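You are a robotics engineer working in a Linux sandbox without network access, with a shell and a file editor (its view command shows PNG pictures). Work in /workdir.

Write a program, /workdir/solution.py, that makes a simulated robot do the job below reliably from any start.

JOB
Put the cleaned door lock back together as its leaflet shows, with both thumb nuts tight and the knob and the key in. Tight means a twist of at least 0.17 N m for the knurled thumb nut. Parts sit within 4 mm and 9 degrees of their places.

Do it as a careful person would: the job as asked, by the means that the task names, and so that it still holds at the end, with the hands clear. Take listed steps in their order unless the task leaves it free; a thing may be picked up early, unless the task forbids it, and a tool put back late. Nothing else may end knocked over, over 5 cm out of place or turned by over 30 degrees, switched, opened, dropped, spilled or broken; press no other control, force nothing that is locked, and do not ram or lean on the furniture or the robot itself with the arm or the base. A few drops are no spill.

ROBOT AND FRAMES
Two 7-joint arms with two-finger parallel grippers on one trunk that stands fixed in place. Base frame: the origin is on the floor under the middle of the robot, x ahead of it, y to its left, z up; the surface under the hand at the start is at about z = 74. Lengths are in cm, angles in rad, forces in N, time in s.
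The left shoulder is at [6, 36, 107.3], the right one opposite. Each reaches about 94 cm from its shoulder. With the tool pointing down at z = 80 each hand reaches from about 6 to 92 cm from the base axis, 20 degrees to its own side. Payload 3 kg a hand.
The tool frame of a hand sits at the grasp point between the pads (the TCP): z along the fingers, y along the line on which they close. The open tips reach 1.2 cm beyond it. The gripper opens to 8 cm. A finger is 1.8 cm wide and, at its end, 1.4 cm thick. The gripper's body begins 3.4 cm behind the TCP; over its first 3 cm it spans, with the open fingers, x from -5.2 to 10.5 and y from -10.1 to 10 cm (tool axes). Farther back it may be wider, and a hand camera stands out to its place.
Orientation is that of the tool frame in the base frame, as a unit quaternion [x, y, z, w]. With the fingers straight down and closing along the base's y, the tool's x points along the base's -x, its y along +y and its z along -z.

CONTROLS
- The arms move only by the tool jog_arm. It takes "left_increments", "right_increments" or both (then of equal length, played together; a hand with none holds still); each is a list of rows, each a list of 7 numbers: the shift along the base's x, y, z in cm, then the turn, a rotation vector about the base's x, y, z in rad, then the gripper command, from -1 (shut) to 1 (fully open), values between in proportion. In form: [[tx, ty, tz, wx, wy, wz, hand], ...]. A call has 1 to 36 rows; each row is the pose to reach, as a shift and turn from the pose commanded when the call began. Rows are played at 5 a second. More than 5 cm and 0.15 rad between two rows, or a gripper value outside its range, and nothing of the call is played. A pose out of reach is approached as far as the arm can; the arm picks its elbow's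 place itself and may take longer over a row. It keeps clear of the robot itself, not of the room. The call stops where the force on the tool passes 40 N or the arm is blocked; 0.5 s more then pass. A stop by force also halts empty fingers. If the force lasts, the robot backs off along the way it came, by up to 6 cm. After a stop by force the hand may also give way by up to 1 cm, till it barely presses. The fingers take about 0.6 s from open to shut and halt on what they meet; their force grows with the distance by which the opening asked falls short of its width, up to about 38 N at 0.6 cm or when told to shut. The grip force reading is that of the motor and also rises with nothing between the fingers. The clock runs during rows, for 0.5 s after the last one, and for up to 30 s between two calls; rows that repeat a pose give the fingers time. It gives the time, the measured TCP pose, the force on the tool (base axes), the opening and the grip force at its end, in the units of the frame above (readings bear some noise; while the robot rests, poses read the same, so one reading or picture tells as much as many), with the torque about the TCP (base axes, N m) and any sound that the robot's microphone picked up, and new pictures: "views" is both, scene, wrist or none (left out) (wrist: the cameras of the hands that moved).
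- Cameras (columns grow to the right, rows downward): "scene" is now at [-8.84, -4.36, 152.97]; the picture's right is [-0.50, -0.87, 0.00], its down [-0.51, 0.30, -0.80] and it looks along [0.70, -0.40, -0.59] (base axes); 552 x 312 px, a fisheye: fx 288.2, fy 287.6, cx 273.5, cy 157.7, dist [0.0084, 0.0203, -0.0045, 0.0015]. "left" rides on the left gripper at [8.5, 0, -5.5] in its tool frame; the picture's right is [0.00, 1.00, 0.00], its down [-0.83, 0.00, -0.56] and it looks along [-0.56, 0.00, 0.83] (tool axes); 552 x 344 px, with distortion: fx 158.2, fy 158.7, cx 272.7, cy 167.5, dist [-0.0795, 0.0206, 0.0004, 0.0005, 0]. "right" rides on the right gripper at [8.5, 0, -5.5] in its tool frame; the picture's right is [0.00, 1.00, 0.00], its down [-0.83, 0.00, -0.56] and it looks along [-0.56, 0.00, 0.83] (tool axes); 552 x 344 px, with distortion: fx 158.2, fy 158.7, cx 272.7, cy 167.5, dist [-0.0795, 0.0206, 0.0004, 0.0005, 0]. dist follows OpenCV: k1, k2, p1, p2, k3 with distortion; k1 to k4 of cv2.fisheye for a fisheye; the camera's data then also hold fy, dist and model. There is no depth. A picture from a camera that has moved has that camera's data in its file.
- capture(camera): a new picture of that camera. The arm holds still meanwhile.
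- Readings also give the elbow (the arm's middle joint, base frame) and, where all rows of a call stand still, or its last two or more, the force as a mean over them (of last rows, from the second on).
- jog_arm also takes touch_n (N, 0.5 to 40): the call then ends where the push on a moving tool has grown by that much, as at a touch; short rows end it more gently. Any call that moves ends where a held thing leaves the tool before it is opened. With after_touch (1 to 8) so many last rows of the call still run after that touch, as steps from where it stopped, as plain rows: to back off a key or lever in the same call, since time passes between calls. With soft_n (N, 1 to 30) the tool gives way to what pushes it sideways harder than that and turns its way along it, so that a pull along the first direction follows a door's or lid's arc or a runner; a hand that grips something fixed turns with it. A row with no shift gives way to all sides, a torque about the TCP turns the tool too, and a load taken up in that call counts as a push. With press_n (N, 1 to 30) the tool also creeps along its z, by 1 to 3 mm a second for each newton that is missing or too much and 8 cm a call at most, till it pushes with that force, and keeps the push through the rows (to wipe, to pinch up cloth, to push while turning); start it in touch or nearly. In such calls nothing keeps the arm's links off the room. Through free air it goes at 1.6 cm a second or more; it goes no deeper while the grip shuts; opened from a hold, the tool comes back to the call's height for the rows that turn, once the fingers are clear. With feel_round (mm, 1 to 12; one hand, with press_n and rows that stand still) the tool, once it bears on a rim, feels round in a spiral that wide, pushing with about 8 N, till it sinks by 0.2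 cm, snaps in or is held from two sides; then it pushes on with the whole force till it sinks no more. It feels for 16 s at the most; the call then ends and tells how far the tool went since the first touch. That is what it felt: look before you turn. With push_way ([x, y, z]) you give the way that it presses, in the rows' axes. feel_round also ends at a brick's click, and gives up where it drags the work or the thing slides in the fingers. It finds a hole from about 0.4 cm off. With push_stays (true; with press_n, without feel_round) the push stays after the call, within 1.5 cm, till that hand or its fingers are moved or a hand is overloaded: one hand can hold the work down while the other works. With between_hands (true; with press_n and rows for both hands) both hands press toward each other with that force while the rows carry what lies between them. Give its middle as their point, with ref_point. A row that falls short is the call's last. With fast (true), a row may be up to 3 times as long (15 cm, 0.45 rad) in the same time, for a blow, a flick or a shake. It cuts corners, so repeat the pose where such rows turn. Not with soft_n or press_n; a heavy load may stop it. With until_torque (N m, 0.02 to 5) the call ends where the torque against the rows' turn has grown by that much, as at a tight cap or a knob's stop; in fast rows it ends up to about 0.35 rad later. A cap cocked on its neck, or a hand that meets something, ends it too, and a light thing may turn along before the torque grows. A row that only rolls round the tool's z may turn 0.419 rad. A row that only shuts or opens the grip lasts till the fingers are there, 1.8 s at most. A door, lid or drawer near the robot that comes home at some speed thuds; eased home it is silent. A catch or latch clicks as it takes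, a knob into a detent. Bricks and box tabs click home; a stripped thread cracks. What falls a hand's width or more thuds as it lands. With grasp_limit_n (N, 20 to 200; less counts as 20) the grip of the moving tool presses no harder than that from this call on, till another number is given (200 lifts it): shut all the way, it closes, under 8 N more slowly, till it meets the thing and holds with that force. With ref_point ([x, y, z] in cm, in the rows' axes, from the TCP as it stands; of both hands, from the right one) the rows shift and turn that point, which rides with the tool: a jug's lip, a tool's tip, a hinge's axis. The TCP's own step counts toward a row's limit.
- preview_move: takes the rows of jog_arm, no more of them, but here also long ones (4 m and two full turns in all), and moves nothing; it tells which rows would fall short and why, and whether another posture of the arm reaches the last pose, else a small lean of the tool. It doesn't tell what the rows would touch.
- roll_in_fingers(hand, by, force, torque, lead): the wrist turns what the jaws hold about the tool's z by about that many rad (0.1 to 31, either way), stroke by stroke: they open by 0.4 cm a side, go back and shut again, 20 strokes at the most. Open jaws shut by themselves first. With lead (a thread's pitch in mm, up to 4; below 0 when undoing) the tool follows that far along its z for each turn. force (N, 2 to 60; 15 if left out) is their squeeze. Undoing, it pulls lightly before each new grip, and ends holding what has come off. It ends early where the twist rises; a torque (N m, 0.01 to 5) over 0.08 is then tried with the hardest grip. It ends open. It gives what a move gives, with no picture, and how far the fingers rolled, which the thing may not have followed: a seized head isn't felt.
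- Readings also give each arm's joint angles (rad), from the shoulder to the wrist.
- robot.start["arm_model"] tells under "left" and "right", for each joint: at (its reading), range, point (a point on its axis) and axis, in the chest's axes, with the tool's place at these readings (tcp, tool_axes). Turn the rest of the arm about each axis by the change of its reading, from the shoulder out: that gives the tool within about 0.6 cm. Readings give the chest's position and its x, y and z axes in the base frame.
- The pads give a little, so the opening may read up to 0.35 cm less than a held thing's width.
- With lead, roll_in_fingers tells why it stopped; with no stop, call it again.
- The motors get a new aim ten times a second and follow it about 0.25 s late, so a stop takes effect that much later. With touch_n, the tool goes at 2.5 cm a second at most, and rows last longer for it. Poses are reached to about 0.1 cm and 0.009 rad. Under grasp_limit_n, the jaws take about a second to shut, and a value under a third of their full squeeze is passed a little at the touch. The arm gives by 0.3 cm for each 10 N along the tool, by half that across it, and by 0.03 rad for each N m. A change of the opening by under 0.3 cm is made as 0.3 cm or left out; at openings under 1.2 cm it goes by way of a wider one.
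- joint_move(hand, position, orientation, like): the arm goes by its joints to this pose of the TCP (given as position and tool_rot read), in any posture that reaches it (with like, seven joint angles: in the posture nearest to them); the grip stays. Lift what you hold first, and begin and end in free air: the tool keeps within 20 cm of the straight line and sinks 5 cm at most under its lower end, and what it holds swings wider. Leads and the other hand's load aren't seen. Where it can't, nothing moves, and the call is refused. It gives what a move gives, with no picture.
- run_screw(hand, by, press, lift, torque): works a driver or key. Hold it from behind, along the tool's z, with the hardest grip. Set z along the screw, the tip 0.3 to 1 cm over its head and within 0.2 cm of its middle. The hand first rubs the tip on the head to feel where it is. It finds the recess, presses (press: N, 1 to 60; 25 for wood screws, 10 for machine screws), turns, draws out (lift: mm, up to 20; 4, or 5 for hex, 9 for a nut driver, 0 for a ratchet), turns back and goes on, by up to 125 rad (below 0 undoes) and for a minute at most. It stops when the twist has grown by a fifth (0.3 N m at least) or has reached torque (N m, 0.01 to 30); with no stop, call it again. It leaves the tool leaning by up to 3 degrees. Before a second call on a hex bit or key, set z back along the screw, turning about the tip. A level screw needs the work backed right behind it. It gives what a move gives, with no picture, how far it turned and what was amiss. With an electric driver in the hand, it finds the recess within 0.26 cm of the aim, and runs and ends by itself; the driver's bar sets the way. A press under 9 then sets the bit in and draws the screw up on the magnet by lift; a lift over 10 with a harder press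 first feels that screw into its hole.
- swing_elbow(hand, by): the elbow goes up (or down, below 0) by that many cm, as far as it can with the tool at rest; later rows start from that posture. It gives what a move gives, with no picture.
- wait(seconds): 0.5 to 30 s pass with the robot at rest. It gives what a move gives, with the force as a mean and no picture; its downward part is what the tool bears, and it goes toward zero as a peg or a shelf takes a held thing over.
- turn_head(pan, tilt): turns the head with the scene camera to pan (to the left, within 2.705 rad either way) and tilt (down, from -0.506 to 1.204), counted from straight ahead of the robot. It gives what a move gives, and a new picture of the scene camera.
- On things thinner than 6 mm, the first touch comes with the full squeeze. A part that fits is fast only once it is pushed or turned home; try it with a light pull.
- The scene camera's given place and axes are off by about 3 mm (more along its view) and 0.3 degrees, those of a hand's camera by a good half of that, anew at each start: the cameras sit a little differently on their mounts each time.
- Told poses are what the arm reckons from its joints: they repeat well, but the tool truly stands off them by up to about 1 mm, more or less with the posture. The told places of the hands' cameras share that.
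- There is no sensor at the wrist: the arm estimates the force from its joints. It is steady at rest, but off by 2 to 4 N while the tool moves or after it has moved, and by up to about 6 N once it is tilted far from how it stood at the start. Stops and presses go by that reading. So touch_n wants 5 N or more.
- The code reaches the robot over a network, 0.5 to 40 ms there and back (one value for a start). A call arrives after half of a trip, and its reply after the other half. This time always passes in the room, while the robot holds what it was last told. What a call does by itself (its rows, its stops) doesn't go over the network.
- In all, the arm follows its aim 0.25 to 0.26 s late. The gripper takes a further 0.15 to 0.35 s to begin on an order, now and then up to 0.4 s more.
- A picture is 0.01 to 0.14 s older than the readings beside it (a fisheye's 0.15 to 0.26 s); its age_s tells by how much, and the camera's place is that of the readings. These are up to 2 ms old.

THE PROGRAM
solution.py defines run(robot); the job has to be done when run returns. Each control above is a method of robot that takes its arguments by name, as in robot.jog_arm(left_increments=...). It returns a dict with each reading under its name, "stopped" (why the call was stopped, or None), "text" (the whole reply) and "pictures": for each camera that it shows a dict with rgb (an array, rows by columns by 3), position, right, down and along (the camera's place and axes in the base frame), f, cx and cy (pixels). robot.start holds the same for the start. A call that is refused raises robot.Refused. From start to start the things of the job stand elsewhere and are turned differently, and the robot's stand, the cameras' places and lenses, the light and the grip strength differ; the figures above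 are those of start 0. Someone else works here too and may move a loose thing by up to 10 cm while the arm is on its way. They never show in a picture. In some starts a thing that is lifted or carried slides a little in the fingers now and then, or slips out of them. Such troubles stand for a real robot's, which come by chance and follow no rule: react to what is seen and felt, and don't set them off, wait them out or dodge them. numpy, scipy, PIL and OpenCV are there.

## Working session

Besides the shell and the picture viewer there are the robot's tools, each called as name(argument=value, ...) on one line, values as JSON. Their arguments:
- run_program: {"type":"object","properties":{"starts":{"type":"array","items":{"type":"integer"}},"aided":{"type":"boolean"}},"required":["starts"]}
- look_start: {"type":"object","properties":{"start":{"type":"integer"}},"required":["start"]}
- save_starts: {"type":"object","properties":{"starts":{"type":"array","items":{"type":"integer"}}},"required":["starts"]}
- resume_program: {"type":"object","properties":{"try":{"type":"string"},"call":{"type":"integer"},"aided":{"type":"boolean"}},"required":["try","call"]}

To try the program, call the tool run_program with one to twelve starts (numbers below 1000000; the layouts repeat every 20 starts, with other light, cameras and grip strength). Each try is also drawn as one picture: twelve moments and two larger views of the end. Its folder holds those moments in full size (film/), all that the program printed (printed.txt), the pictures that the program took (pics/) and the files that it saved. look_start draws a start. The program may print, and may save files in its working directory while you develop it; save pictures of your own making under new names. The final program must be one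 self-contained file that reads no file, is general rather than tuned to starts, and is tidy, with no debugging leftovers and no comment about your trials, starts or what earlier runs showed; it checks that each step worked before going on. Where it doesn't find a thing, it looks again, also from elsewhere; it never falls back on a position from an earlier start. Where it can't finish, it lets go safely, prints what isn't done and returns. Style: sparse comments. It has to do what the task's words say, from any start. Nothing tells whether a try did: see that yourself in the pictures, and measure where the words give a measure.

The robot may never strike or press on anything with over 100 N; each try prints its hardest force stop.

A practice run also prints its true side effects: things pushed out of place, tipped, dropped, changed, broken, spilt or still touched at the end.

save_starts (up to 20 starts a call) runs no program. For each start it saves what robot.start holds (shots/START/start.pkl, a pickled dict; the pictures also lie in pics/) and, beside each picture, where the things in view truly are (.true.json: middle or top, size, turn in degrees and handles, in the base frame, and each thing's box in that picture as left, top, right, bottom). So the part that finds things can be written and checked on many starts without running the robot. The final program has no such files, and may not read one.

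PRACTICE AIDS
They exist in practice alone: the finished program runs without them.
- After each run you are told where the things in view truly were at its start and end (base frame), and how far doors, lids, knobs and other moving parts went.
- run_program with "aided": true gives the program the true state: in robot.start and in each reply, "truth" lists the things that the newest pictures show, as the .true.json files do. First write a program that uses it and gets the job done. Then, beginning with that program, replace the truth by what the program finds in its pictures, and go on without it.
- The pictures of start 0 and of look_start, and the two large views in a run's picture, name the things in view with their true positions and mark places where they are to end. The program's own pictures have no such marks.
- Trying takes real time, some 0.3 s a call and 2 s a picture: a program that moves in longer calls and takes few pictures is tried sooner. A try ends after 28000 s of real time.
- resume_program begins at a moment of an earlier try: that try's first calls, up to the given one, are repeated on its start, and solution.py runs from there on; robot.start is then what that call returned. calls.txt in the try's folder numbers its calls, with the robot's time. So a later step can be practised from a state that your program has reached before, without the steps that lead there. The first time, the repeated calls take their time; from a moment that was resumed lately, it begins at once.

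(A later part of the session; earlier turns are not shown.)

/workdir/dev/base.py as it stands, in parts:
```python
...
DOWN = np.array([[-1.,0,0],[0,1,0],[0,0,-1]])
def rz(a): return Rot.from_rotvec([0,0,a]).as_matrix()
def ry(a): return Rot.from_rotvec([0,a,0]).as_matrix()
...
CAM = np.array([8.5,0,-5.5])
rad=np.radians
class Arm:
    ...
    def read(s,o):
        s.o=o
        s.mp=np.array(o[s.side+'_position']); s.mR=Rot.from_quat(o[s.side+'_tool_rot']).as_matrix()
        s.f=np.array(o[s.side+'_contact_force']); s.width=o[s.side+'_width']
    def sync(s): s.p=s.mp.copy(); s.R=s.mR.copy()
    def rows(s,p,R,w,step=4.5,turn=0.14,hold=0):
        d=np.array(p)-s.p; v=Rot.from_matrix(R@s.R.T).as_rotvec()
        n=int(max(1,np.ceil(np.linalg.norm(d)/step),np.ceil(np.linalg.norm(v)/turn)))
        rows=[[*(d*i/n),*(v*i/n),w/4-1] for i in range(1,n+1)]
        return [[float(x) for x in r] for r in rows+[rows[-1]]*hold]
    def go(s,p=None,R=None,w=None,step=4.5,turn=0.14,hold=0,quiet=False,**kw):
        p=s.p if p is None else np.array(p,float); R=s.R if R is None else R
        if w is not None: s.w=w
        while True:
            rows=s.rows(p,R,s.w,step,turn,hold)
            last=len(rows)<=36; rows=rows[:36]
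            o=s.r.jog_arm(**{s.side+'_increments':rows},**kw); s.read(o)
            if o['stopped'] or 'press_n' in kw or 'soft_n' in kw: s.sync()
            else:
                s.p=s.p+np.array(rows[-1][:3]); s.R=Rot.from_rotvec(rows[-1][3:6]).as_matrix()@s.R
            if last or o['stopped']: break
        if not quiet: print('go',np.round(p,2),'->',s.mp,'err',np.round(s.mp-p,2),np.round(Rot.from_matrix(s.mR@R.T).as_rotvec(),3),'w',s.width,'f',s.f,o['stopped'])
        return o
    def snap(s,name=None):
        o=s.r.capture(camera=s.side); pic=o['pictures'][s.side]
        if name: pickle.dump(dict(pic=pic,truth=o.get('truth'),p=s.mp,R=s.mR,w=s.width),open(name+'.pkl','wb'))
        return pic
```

View /workdir/runs/003_start1/film.png

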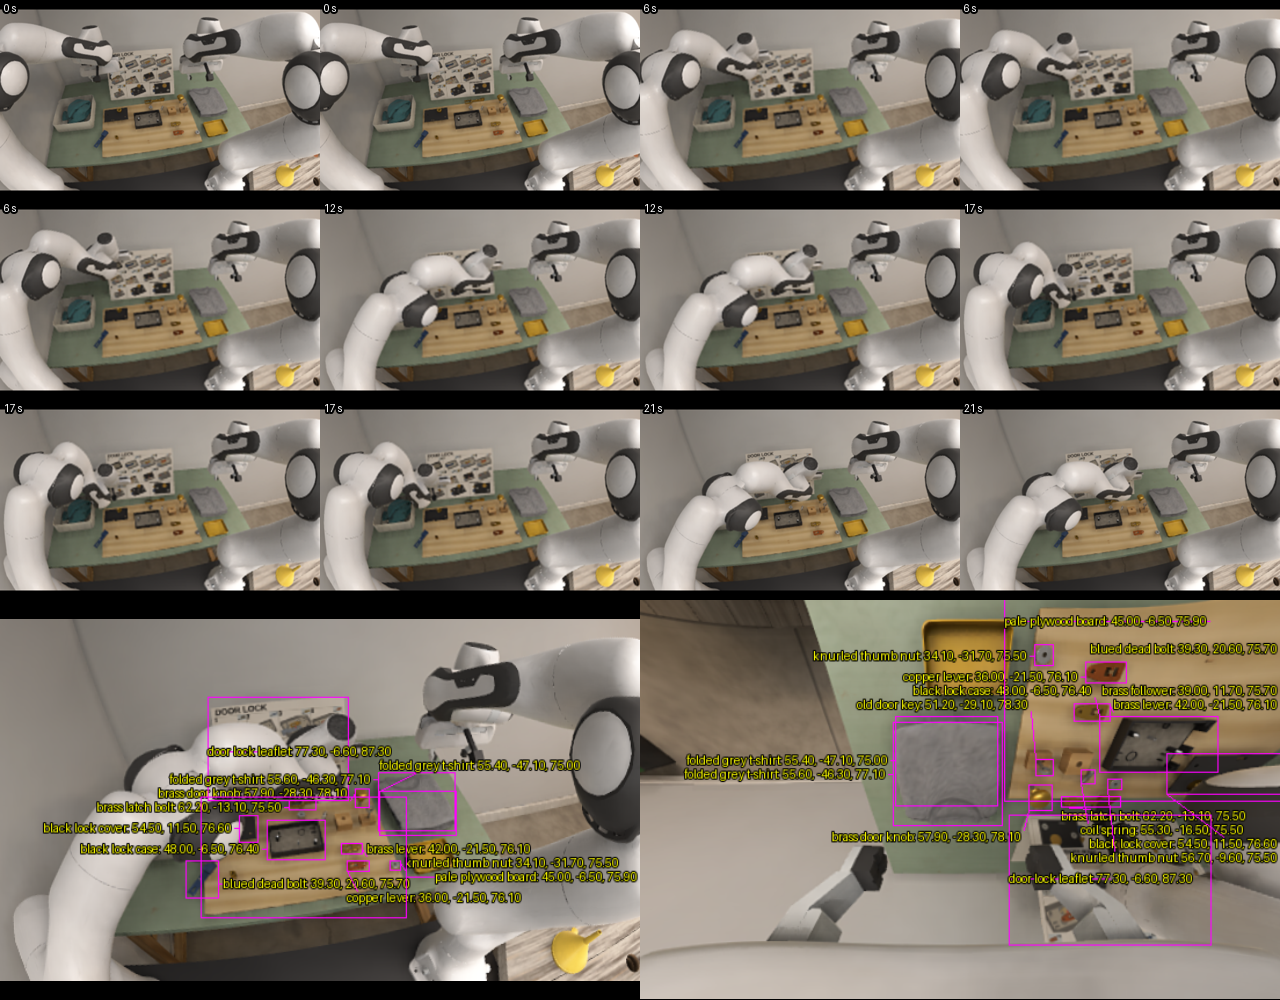

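```bash
cd /workdir; cat > dev/util.py <<'E'
import numpy as np, cv2, pickle
def load(f): return pickle.load(open(f,'rb'))
def project(pic,P):
    d=np.asarray(P,float)-pic['position']
    x=d@pic['right']; y=d@pic['down']; z=d@pic['along']
    k=pic['dist']
    if pic['model']=='fisheye':
        r=np.hypot(x,y); t=np.arctan2(r,z); t2=t*t
        s=t*(1+t2*(k[0]+t2*(k[1]+t2*(k[2]+t2*k[3]))))/np.maximum(r,1e-9); a,b=x*s,y*s
    else:
        z=np.maximum(z,1e-3); x=x/z; y=y/z; r2=x*x+y*y; s=1+r2*(k[0]+r2*(k[1]+r2*k[4]))
        a=x*s+2*k[2]*x*y+k[3]*(r2+2*x*x); b=y*s+k[2]*(r2+2*y*y)+2*k[3]*x*y
    return np.stack([pic['cx']+pic['f']*a,pic['cy']+pic['fy']*b],-1)
def rect(pic,o,u,v,w,h,res,interp=cv2.INTER_CUBIC):
    a=(np.arange(int(w/res))+.5)*res-w/2; b=(np.arange(int(h/res))+.5)*res-h/2
    P=np.asarray(o,float)+a[None,:,None]*np.asarray(u,float)+b[:,None,None]*np.asarray(v,float)
    uv=project(pic,P).astype(np.float32)
    return cv2.remap(pic['rgb'],uv[...,0],uv[...,1],interp)
def save(f,im): cv2.imwrite(f,np.ascontiguousarray(im[...,::-1]) if im.ndim==3 else im)
def up(im,k): return cv2.resize(im,None,fx=k,fy=k,interpolation=cv2.INTER_CUBIC)
E
python3 -c "
import sys; sys.path.insert(0,'dev')
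from util import *
d='runs/003_start1/'
save('tmp/a.png',up(load(d+'all.pkl')['pic']['rgb'][::-1,::-1],2.5))
save('tmp/b.png',up(load(d+'leaf_0_15.pkl')['pic']['rgb'][::-1,::-1],2.5))
save('tmp/c.png',up(load(d+'leaf_1_5.pkl')['pic']['rgb'][::-1,::-1],2.5))
"
```

```text
(no output)
```

View /workdir/tmp/a.png

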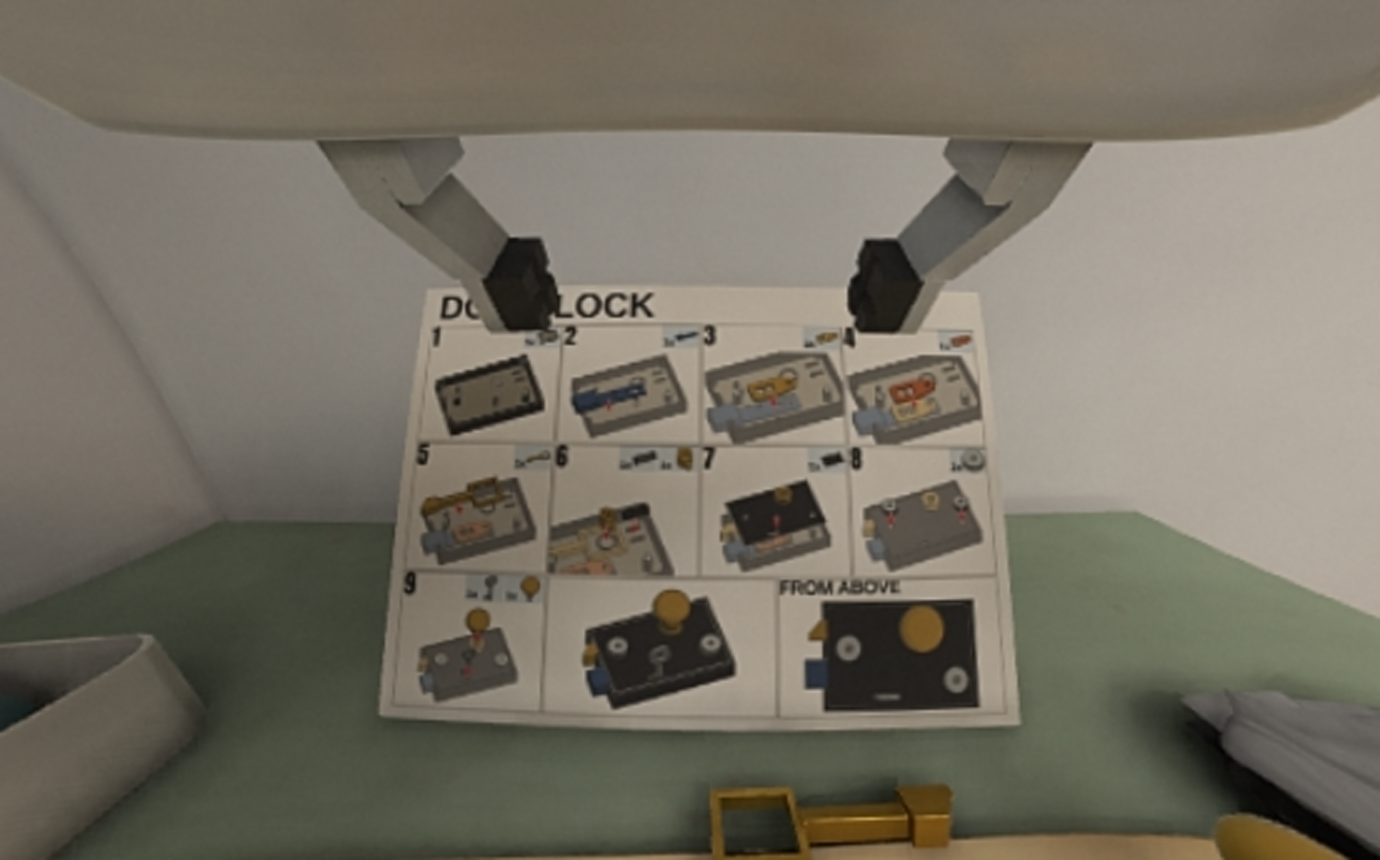

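View /workdir/tmp/c.png

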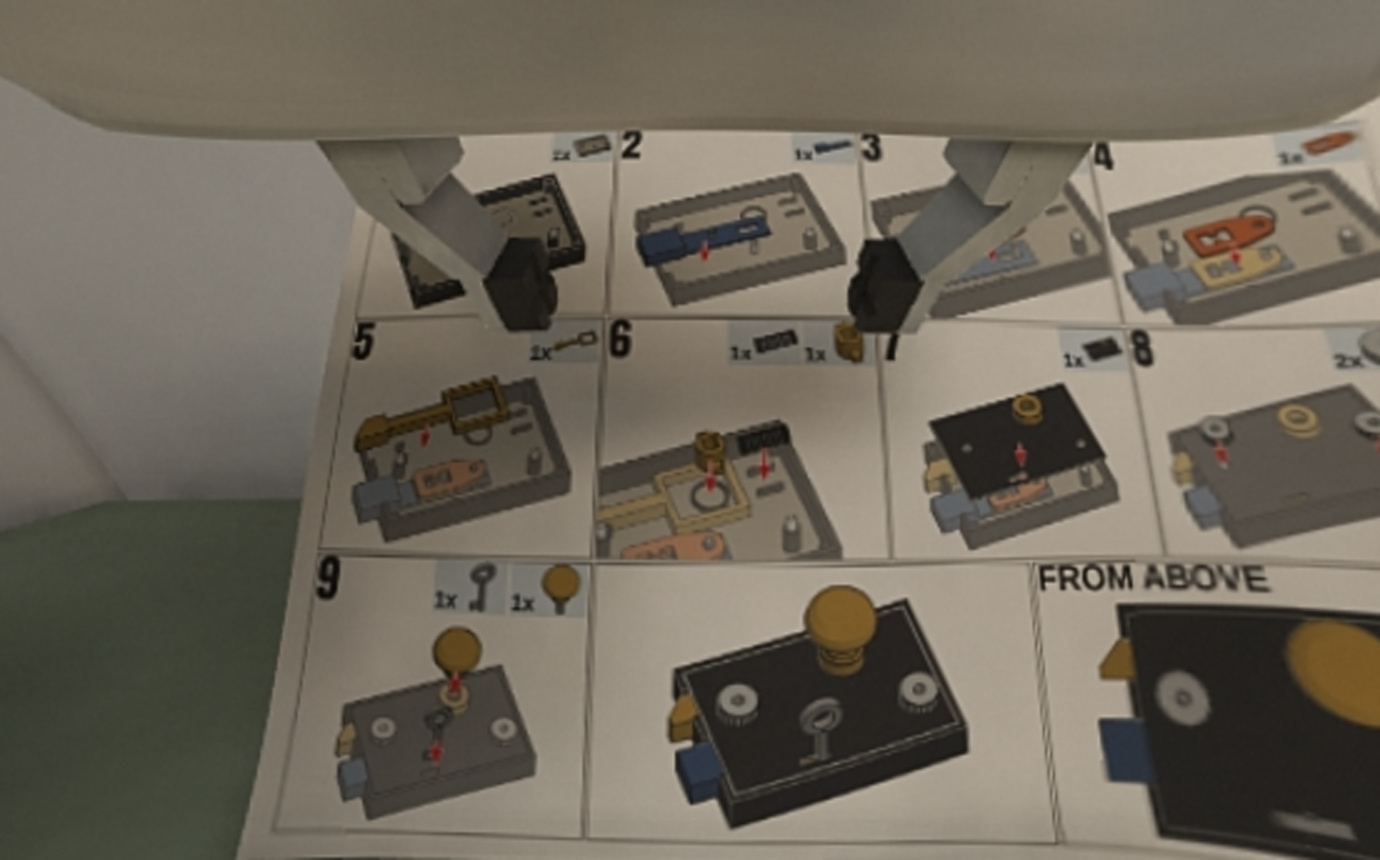

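```bash
cd /workdir; python3 -c "
import sys; sys.path.insert(0,'dev')
from util import *
d='runs/003_start1/'
def c(n): return up(load(d+n+'.pkl')['pic']['rgb'][::-1,::-1][110:270,170:390],3.4)
save('tmp/a.png',np.vstack([np.hstack([c('leaf_0_15'),c('leaf_0_5')]),np.hstack([c('leaf_0_-5'),c('leaf_0_-15')])]))
save('tmp/b.png',np.vstack([np.hstack([c('leaf_1_15'),c('leaf_1_5')]),np.hstack([c('leaf_1_-5'),c('leaf_1_-15')])]))
"
```

```text
(no output)
```

View /workdir/tmp/a.png

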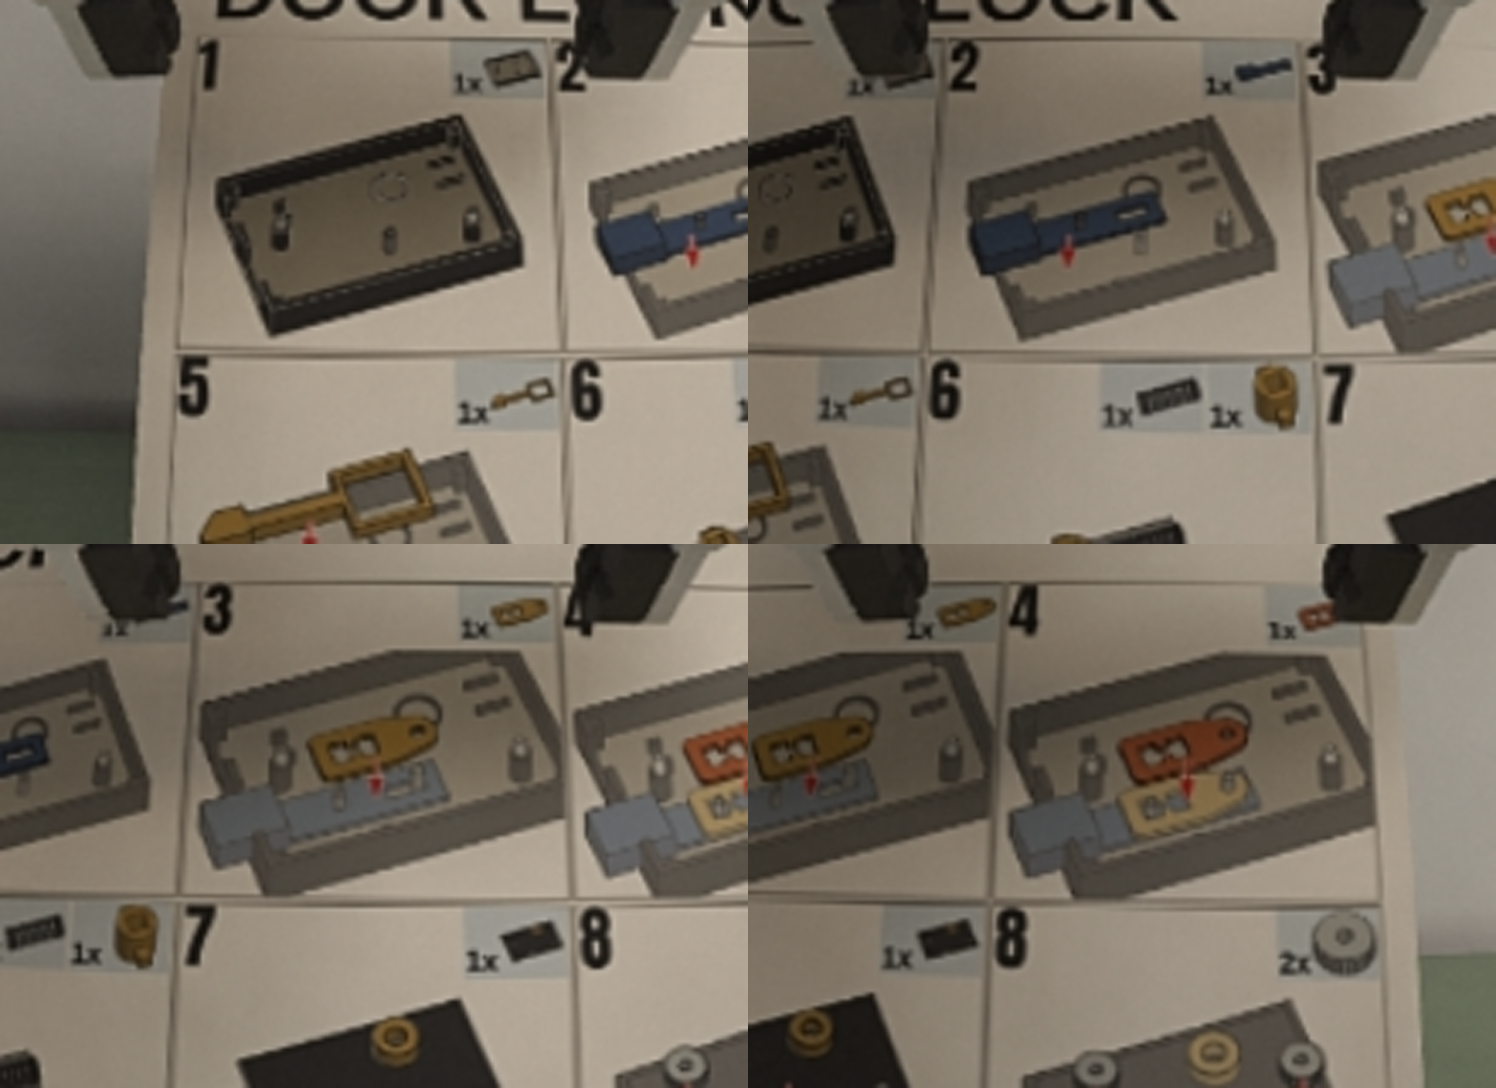

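View /workdir/tmp/b.png

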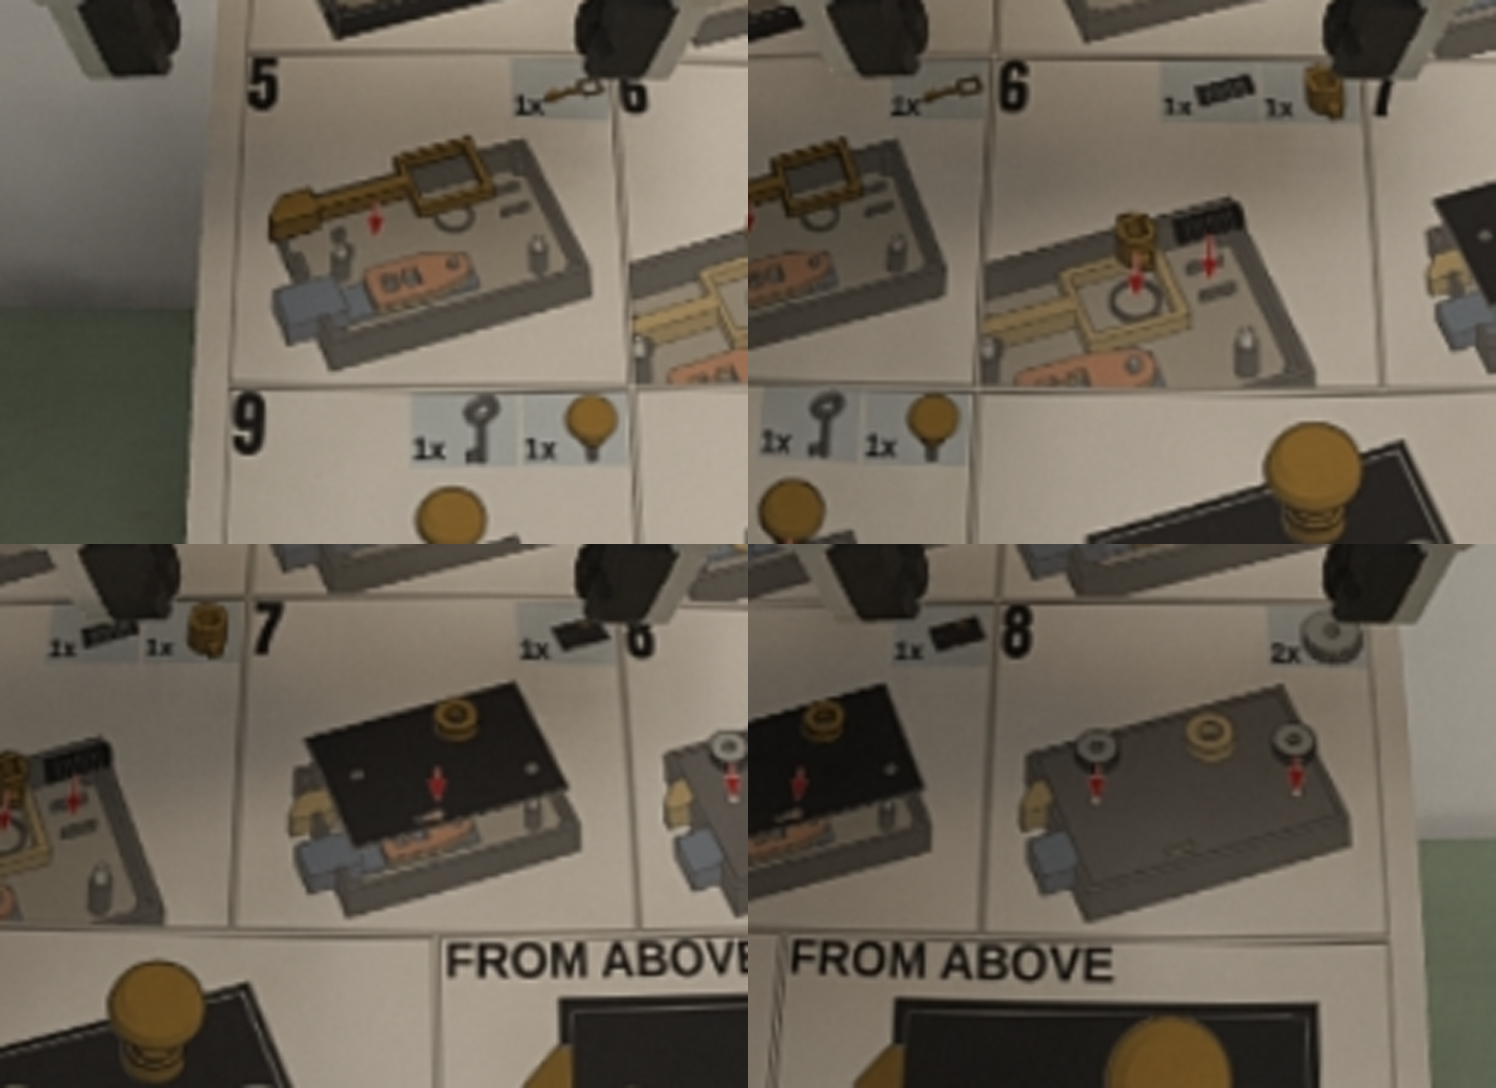

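```bash
cd /workdir; python3 - <<'E'
import re
s=open('dev/base.py').read()
s=s.replace("""                s.p=s.p+np.array(rows[-1][:3]); s.R=Rot.from_rotvec(rows[-1][3:6]).as_matrix()@s.R
""","""                s.p=s.p+np.array(rows[-1][:3]); s.R=Rot.from_rotvec(rows[-1][3:6]).as_matrix()@s.R
                if np.linalg.norm(s.p-s.mp)>0.3: print('SHORT',o['text'][:400]); s.sync()
""")
open('dev/base.py','w').write(s)
E
cat > dev/p_tour.py <<'E'
def run(robot):
    L=Arm(robot,'left'); A=Arm(robot,'right')
    L.go([40,42,108],DOWN)
    def view(name,xy,z,yaw,off=0,tilt=0):
        R=rz(rad(yaw))@ry(rad(tilt))@DOWN
        c=np.array([xy[0],xy[1],z+5.5])-rz(rad(yaw))@np.array([off,0,0])
        p=c-R@CAM
        A.go([*A.p[:2],max(A.p[2],86)],quiet=True)
        A.go([*p[:2],max(p[2],86)],R,quiet=True)
        o=A.go(p,R,hold=2); print(name,o['right_joint angles'],o.get("right joints allow a turn about the tool's z of"))
        A.snap(name)
    for k,(xy,yaw) in enumerate([((48,-6.5),0),((48,-2),0),((48,-11),0),((48,-6.5),60),((48,-6.5),120),((48,-6.5),180),((48,-6.5),-60)]):
        view(f'case_{k}',xy,80.5,yaw)
    for k,yaw in enumerate([0,90,180]):
        view(f'case_o{k}',(48,-6.5),80.5,yaw,off=9)
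    view('case_o3',(48,-6.5),84.5,-90,off=12)
    for n,xy,z in [('lev1',(42,-21.5),78.5),('lev2',(36,-21.5),78.5),('dead',(38.4,11.2),79),('latch',(43.5,10.9),79.5),('cover',(54.5,11.5),79.5),('nut',(29.6,-24.3),78.5)]:
        view(n+'_0',xy,z,0)
        view(n+'_1',xy,z,0,off=8)
        view(n+'_2',xy,z,90 if n!='nut' else 45,off=8)
    view('knob_0',(30.2,-29.8),78.5,45,off=8.5)
    view('knob_1',(30.2,-29.8),78.5,45,off=14)
    view('key_0',(51.2,-29.1),83.5,0,off=8.5)
    view('key_1',(51.2,-29.1),83.5,0,off=0)
    view('key_2',(51.2,-29.1),79.5,0,off=14)
    view('key_3',(51.2,-29.1),83.5,60,off=8.5)
    A.go([45,-20,95],DOWN)
    for w in [8,6,4,3,2,1,0]:
        A.go(w=w,hold=5); A.snap(f'w{w}')
E
cat dev/base.py dev/p_tour.py > solution.py
```

```text
(no output)
```

run_program(starts=[6], aided=true)

```text
start 6: the program ran to its end; ended at 111 s after 156 calls; force stops 0; side effects: none; picture: runs/004_start6/film.png
truly, at the start (base frame, cm): brass latch bolt middle [43.5, 10.9, 75.7], turned -90.0 degrees; brass follower middle [62.8, -13.8, 75.0], turned 107.0 degrees; coil spring middle [27.2, 14.1, 75.0], turned 30.0 degrees; blued dead bolt middle [38.4, 11.2, 75.7], turned -88.0 degrees; brass lever middle [42.0, -21.5, 76.1], turned -90.0 degrees; copper lever middle [36.0, -21.5, 76.1], turned -90.0 degrees; black lock cover middle [54.5, 11.5, 76.6], turned -90.0 degrees; brass door knob middle [30.2, -29.8, 78.1], turned 4.0 degrees; old door key middle [51.2, -29.1, 78.3], turned -90.0 degrees; knurled thumb nut middle [57.8, -12.8, 75.5], turned -169.0 degrees; knurled thumb nut middle [29.6, -24.3, 75.5], turned 172.0 degrees; folded grey t-shirt middle [55.6, -46.3, 77.1], turned -89.0 degrees; folded grey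 t-shirt middle [55.4, -47.1, 75.0], turned -91.0 degrees; black lock case middle [48.0, -6.5, 76.4], turned -90.0 degrees; pale plywood board middle [45.0, -6.5, 75.9], turned -90.0 degrees; door lock leaflet middle [79.5, -11.4, 87.3], turned -95.0 degrees
truly, at the end (base frame, cm): brass latch bolt middle [43.5, 10.9, 75.7], turned -90.0 degrees; brass follower middle [62.8, -13.8, 75.0], turned 107.0 degrees; coil spring middle [27.2, 14.1, 75.0], turned 30.0 degrees; blued dead bolt middle [38.4, 11.2, 75.7], turned -88.0 degrees; brass lever middle [42.0, -21.5, 76.1], turned -90.0 degrees; copper lever middle [36.0, -21.5, 76.1], turned -90.0 degrees; black lock cover middle [54.5, 11.5, 76.6], turned -90.0 degrees; brass door knob middle [30.2, -29.8, 78.1], turned 4.0 degrees; old door key middle [51.2, -29.1, 78.3], turned -90.0 degrees; knurled thumb nut middle [57.8, -12.8, 75.5], turned -169.0 degrees; knurled thumb nut middle [29.6, -24.3, 75.5], turned 172.0 degrees; black lock case middle [48.0, -6.5, 76.4], turned -90.0 degrees; pale plywood board middle [45.0, -6.5, 75.9], turned -90.0 degrees; door lock leaflet middle [79.5, -11.4, 87.3], turned -95.0 degrees; teal t-shirt middle [59.3, 36.3, 77.9], its own corners (two of the hem, then the upper outer ends) [[62.0, 32.1, 74.5], [58.3, 36.1, 74.5], [62.1, 47.7, 74.5], [62.9, 39.3, 74.5]], the middle of its top edge [61.4, 39.5, 80.2], 16% lying open; white wash basket middle [58.5, 37.5, 77.7], turned -90.0 degrees
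.567, 0.824, -0.001, 0.0]
right_contac
go [ 45.7 -29.1  79.5] -> [48.56 -7.15 86.07] err [ 2.86 21.95  6.57] [-0.002  0.    -1.205] w 8.0 f [ 0.  -0.5  1. ] None
key_2 [-0.794, 1.517, 1.541, 2.231, -1.546, 1.515, -3.643] [5.76, 0.0]
SHORT time_s: 95.4
left_position: [39.99, 41.98, 108.04]
left_tool_rot: [0.0, 1.0, 0.0, 0.0]
left_contact_force: [-0.8, -0.6, 2.4]
left_ft_torque: [-0.07, -0.03, 0.0]
left_width: 8.0
left_grasp_force: 0.0
left_joint angles: [0.077, -0.668, -0.227, 2.655, -0.155, 1.147, -0.038]
left_elbow: [-7.09, 38.9, 137.1]
right_position: [48.56, -7.15, 86.07]
right_tool_rot: [0.567, 0.824, -0.001, 0.0]
right_contact
SHORT time_s: 96.1
left_position: [39.99, 41.98, 108.04]
left_tool_rot: [0.0, 1.0, 0.0, 0.0]
left_contact_force: [-0.7, -0.6, 2.4]
left_ft_torque: [-0.07, -0.02, 0.01]
left_width: 8.0
left_grasp_force: 0.0
left_joint angles: [0.077, -0.668, -0.227, 2.655, -0.155, 1.147, -0.038]
left_elbow: [-7.09, 38.9, 137.1]
right_position: [48.56, -7.15, 86.07]
right_tool_rot: [0.567, 0.824, -0.001, 0.0]
right_contac
go [ 51.2 -29.1  83.5] -> [48.56 -7.15 86.07] err [-2.64 21.95  2.57] [-2.000e-03 -1.000e-03 -2.253e+00] w 8.0 f [ 0.  -0.4  1. ] None
key_3 [-0.794, 1.517, 1.541, 2.231, -1.546, 1.515, -3.641] [5.76, 0.0]
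SHORT time_s: 96.8
left_position: [39.99, 41.98, 108.04]
left_tool_rot: [0.0, 1.0, 0.0, 0.0]
left_contact_force: [-0.8, -0.7, 2.7]
left_ft_torque: [-0.06, -0.03, 0.01]
left_width: 8.0
left_grasp_force: 0.0
left_joint angles: [0.077, -0.668, -0.227, 2.655, -0.155, 1.147, -0.038]
left_elbow: [-7.09, 38.9, 137.1]
right_position: [48.56, -7.15, 86.07]
right_tool_rot: [0.567, 0.824, -0.001, 0.0]
right_contac
go [ 45. -20.  95.] -> [48.56 -7.15 86.07] err [ 3.56 12.85 -8.93] [-0.002  0.    -1.205] w 8.0 f [ 0.1 -0.4  1. ] None
go [48.56 -7.15 86.07] -> [48.56 -7.15 86.08] err [0.   0.   0.01] [0. 0. 0.] w 8.0 f [ 0.1 -0.4  1. ] None
go [48.56 -7.15 86.07] -> [48.56 -7.15 86.07] err [0. 0. 0.] [0. 0. 0.] w 6.0 f [ 0.1 -0.5  1. ] None
go [48.56 -7.15 86.07] -> [48.56 -7.15 86.07] err [0. 0. 0.] [0. 0. 0.] w 4.0 f [ 0.1 -0.4  1. ] None
go [48.56 -7.15 86.07] -> [48.56 -7.15 86.07] err [0. 0. 0.] [0. 0. 0.] w 3.0 f [ 0.2 -0.4  1. ] None
go [48.56 -7.15 86.07] -> [48.56 -7.15 86.07] err [0. 0. 0.] [0. 0. 0.] w 2.0 f [ 0.1 -0.4  1. ] None
go [48.56 -7.15 86.07] -> [48.56 -7.15 86.07] err [0. 0. 0.] [0. 0. 0.] w 1.0 f [ 0.1 -0.5  1. ] None
go [48.56 -7.15 86.07] -> [48.56 -7.15 86.07] err [0. 0. 0.] [0. 0. 0.] w 0.0 f [ 0.1 -0.4  1. ] None
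```

```bash
cd /workdir; grep -E "^(go|case|lev|dead|latch|cover|nut|knob|key)" runs/004_start6/printed.txt | head -30; python3 - <<'E'
import pickle
s=pickle.load(open('shots/6/start.pkl','rb')); print(s['right_joint angles'])
E
grep -n -B1 -A28 SHORT runs/004_start6/printed.txt | head -5
```

```text
go [ 40.  42. 108.] -> [ 39.98  42.01 108.05] err [-0.02  0.01  0.05] [-0.004 -0.002 -0.002] w 8.0 f [-0.8  0.7  1.2] None
go [56.5 -6.5 80.5] -> [56.52 -6.44 80.53] err [0.02 0.06 0.03] [0. 0. 0.] w 8.0 f [0.8 0.8 0.3] None
case_0 [0.356, 0.545, 0.168, 2.073, -0.169, 0.536, 0.646] [2.094, -4.887]
go [56.5 -2.  80.5] -> [56.5  -1.94 80.46] err [ 0.    0.06 -0.04] [0.    0.002 0.   ] w 8.0 f [ 0.4 -0.4  1.2] None
case_1 [0.419, 0.597, 0.173, 1.979, -0.176, 0.581, 0.71] [2.094, -4.887]
go [ 56.5 -11.   80.5] -> [ 56.52 -10.98  80.49] err [ 0.02  0.02 -0.01] [0. 0. 0.] w 8.0 f [-1.4 -1.   0.7] None
case_2 [0.3, 0.501, 0.15, 2.155, -0.15, 0.496, 0.565] [2.269, -4.712]
go [52.25  0.86 80.5 ] -> [52.24  0.86 80.47] err [-0.01 -0.   -0.03] [-0.001  0.002 -0.004] w 8.0 f [-0.5  1.7  0. ] None
case_3 [0.332, 0.585, 0.332, 2.042, -0.342, 0.569, -0.14] [3.142, -4.014]
go [43.75  0.86 80.5 ] -> [43.72  0.91 80.47] err [-0.03  0.05 -0.03] [ 0.     0.    -0.004] w 8.0 f [0.4 1.9 1.7] None
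case_4 [0.213, 0.497, 0.511, 2.265, -0.517, 0.49, -0.955] [4.189, -2.967]
go [39.5 -6.5 80.5] -> [39.47 -6.49 80.5 ] err [-0.03  0.01  0.  ] [-0.002 -0.002  0.   ] w 8.0 f [1.9 1.1 0.3] None
case_5 [-0.08, 0.386, 0.689, 2.524, -0.681, 0.394, -1.929] [5.236, -2.094]
go [ 52.25 -13.86  80.5 ] -> [ 50.66 -12.91  85.87] err [-1.59  0.95  5.37] [ 0.005  0.001 -0.27 ] w 8.0 f [1.4 0.4 0.6] None
case_6 [-0.942, 1.518, 1.538, 2.271, -1.552, 1.508, -3.641] [5.76, 0.0]
go [47.5 -6.5 80.5] -> [ 50.64 -12.87  85.99] err [ 3.14 -6.37  5.49] [ 0.004  0.004 -1.317] w 8.0 f [1.2 0.6 0.9] None
case_o0 [-0.944, 1.518, 1.539, 2.271, -1.548, 1.508, -3.641] [5.76, 0.0]
go [48.  -7.  80.5] -> [ 50.64 -12.87  85.99] err [ 2.64 -5.87  5.49] [ 0.     0.008 -2.888] w 8.0 f [1.2 0.6 0.9] None
case_o1 [-0.944, 1.518, 1.539, 2.271, -1.548, 1.508, -3.641] [5.76, 0.0]
go [48.5 -6.5 80.5] -> [48.54 -6.57 80.52] err [ 0.04 -0.07  0.02] [-0.002  0.002  0.008] w 8.0 f [0.8 0.9 0.7] None
case_o2 [-0.74, 1.424, 1.379, 2.203, -1.564, 1.332, -1.7] [3.665, -1.92]
go [48.  -3.  84.5] -> [48.03 -3.06 84.51] err [ 0.03 -0.06  0.01] [-0.003  0.003  0.003] w 8.0 f [-0.6  0.8  0.6] None
case_o3 [-0.663, 1.435, 1.471, 2.159, -1.508, 1.417, -3.231] [5.236, -0.349]
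go [ 50.5 -21.5  78.5] -> [48.56 -7.29 86.08] err [-1.94 14.21  7.58] [-0.002  0.    -1.205] w 8.0 f [-0.3  0.2  0.9] None
lev1_0 [-0.794, 1.443, 1.517, 2.232, -1.503, 1.452, -3.646] [5.76, 0.0]
go [ 42.5 -21.5  78.5] -> [48.56 -7.29 86.08] err [ 6.06 14.21  7.58] [-0.002  0.    -1.205] w 8.0 f [-0.3  0.1  1. ] None
lev1_1 [-0.794, 1.443, 1.517, 2.232, -1.503, 1.452, -3.646] [5.76, 0.0]
go [ 42.  -21.   78.5] -> [48.56 -7.29 86.08] err [ 6.56 13.71  7.58] [-2.000e-03 -2.000e-03 -2.776e+00] w 8.0 f [-0.3  0.1  0.9] None
lev1_2 [-0.794, 1.443, 1.517, 2.232, -1.503, 1.452, -3.646] [5.76, 0.0]
go [ 44.5 -21.5  78.5] -> [48.56 -7.29 86.08] err [ 4.06 14.21  7.58] [-0.002  0.    -1.205] w 8.0 f [-0.3  0.2  1. ] None
[0.084, -0.099, 0.077, 2.365, 0.01, 0.876, 0.154]
13-case_5 [-0.08, 0.386, 0.689, 2.524, -0.681, 0.394, -1.929] [5.236, -2.094]
14:SHORT time_s: 29.8
15-left_position: [40.0, 41.96, 108.04]
16-left_tool_rot: [0.0, 1.0, 0.0, 0.0]
17-left_contact_force: [-0.7, 0.8, 1.8]
```

```bash
cd /workdir; python3 -c "
import sys; sys.path.insert(0,'dev')
from util import *
d='runs/004_start6/'
save('tmp/a.png',up(load(d+'case_0.pkl')['pic']['rgb'],2.7))
save('tmp/b.png',up(load(d+'case_o2.pkl')['pic']['rgb'],2.7))
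save('tmp/c.png',up(load(d+'case_o3.pkl')['pic']['rgb'],2.7))
"
```

```text
(no output)
```

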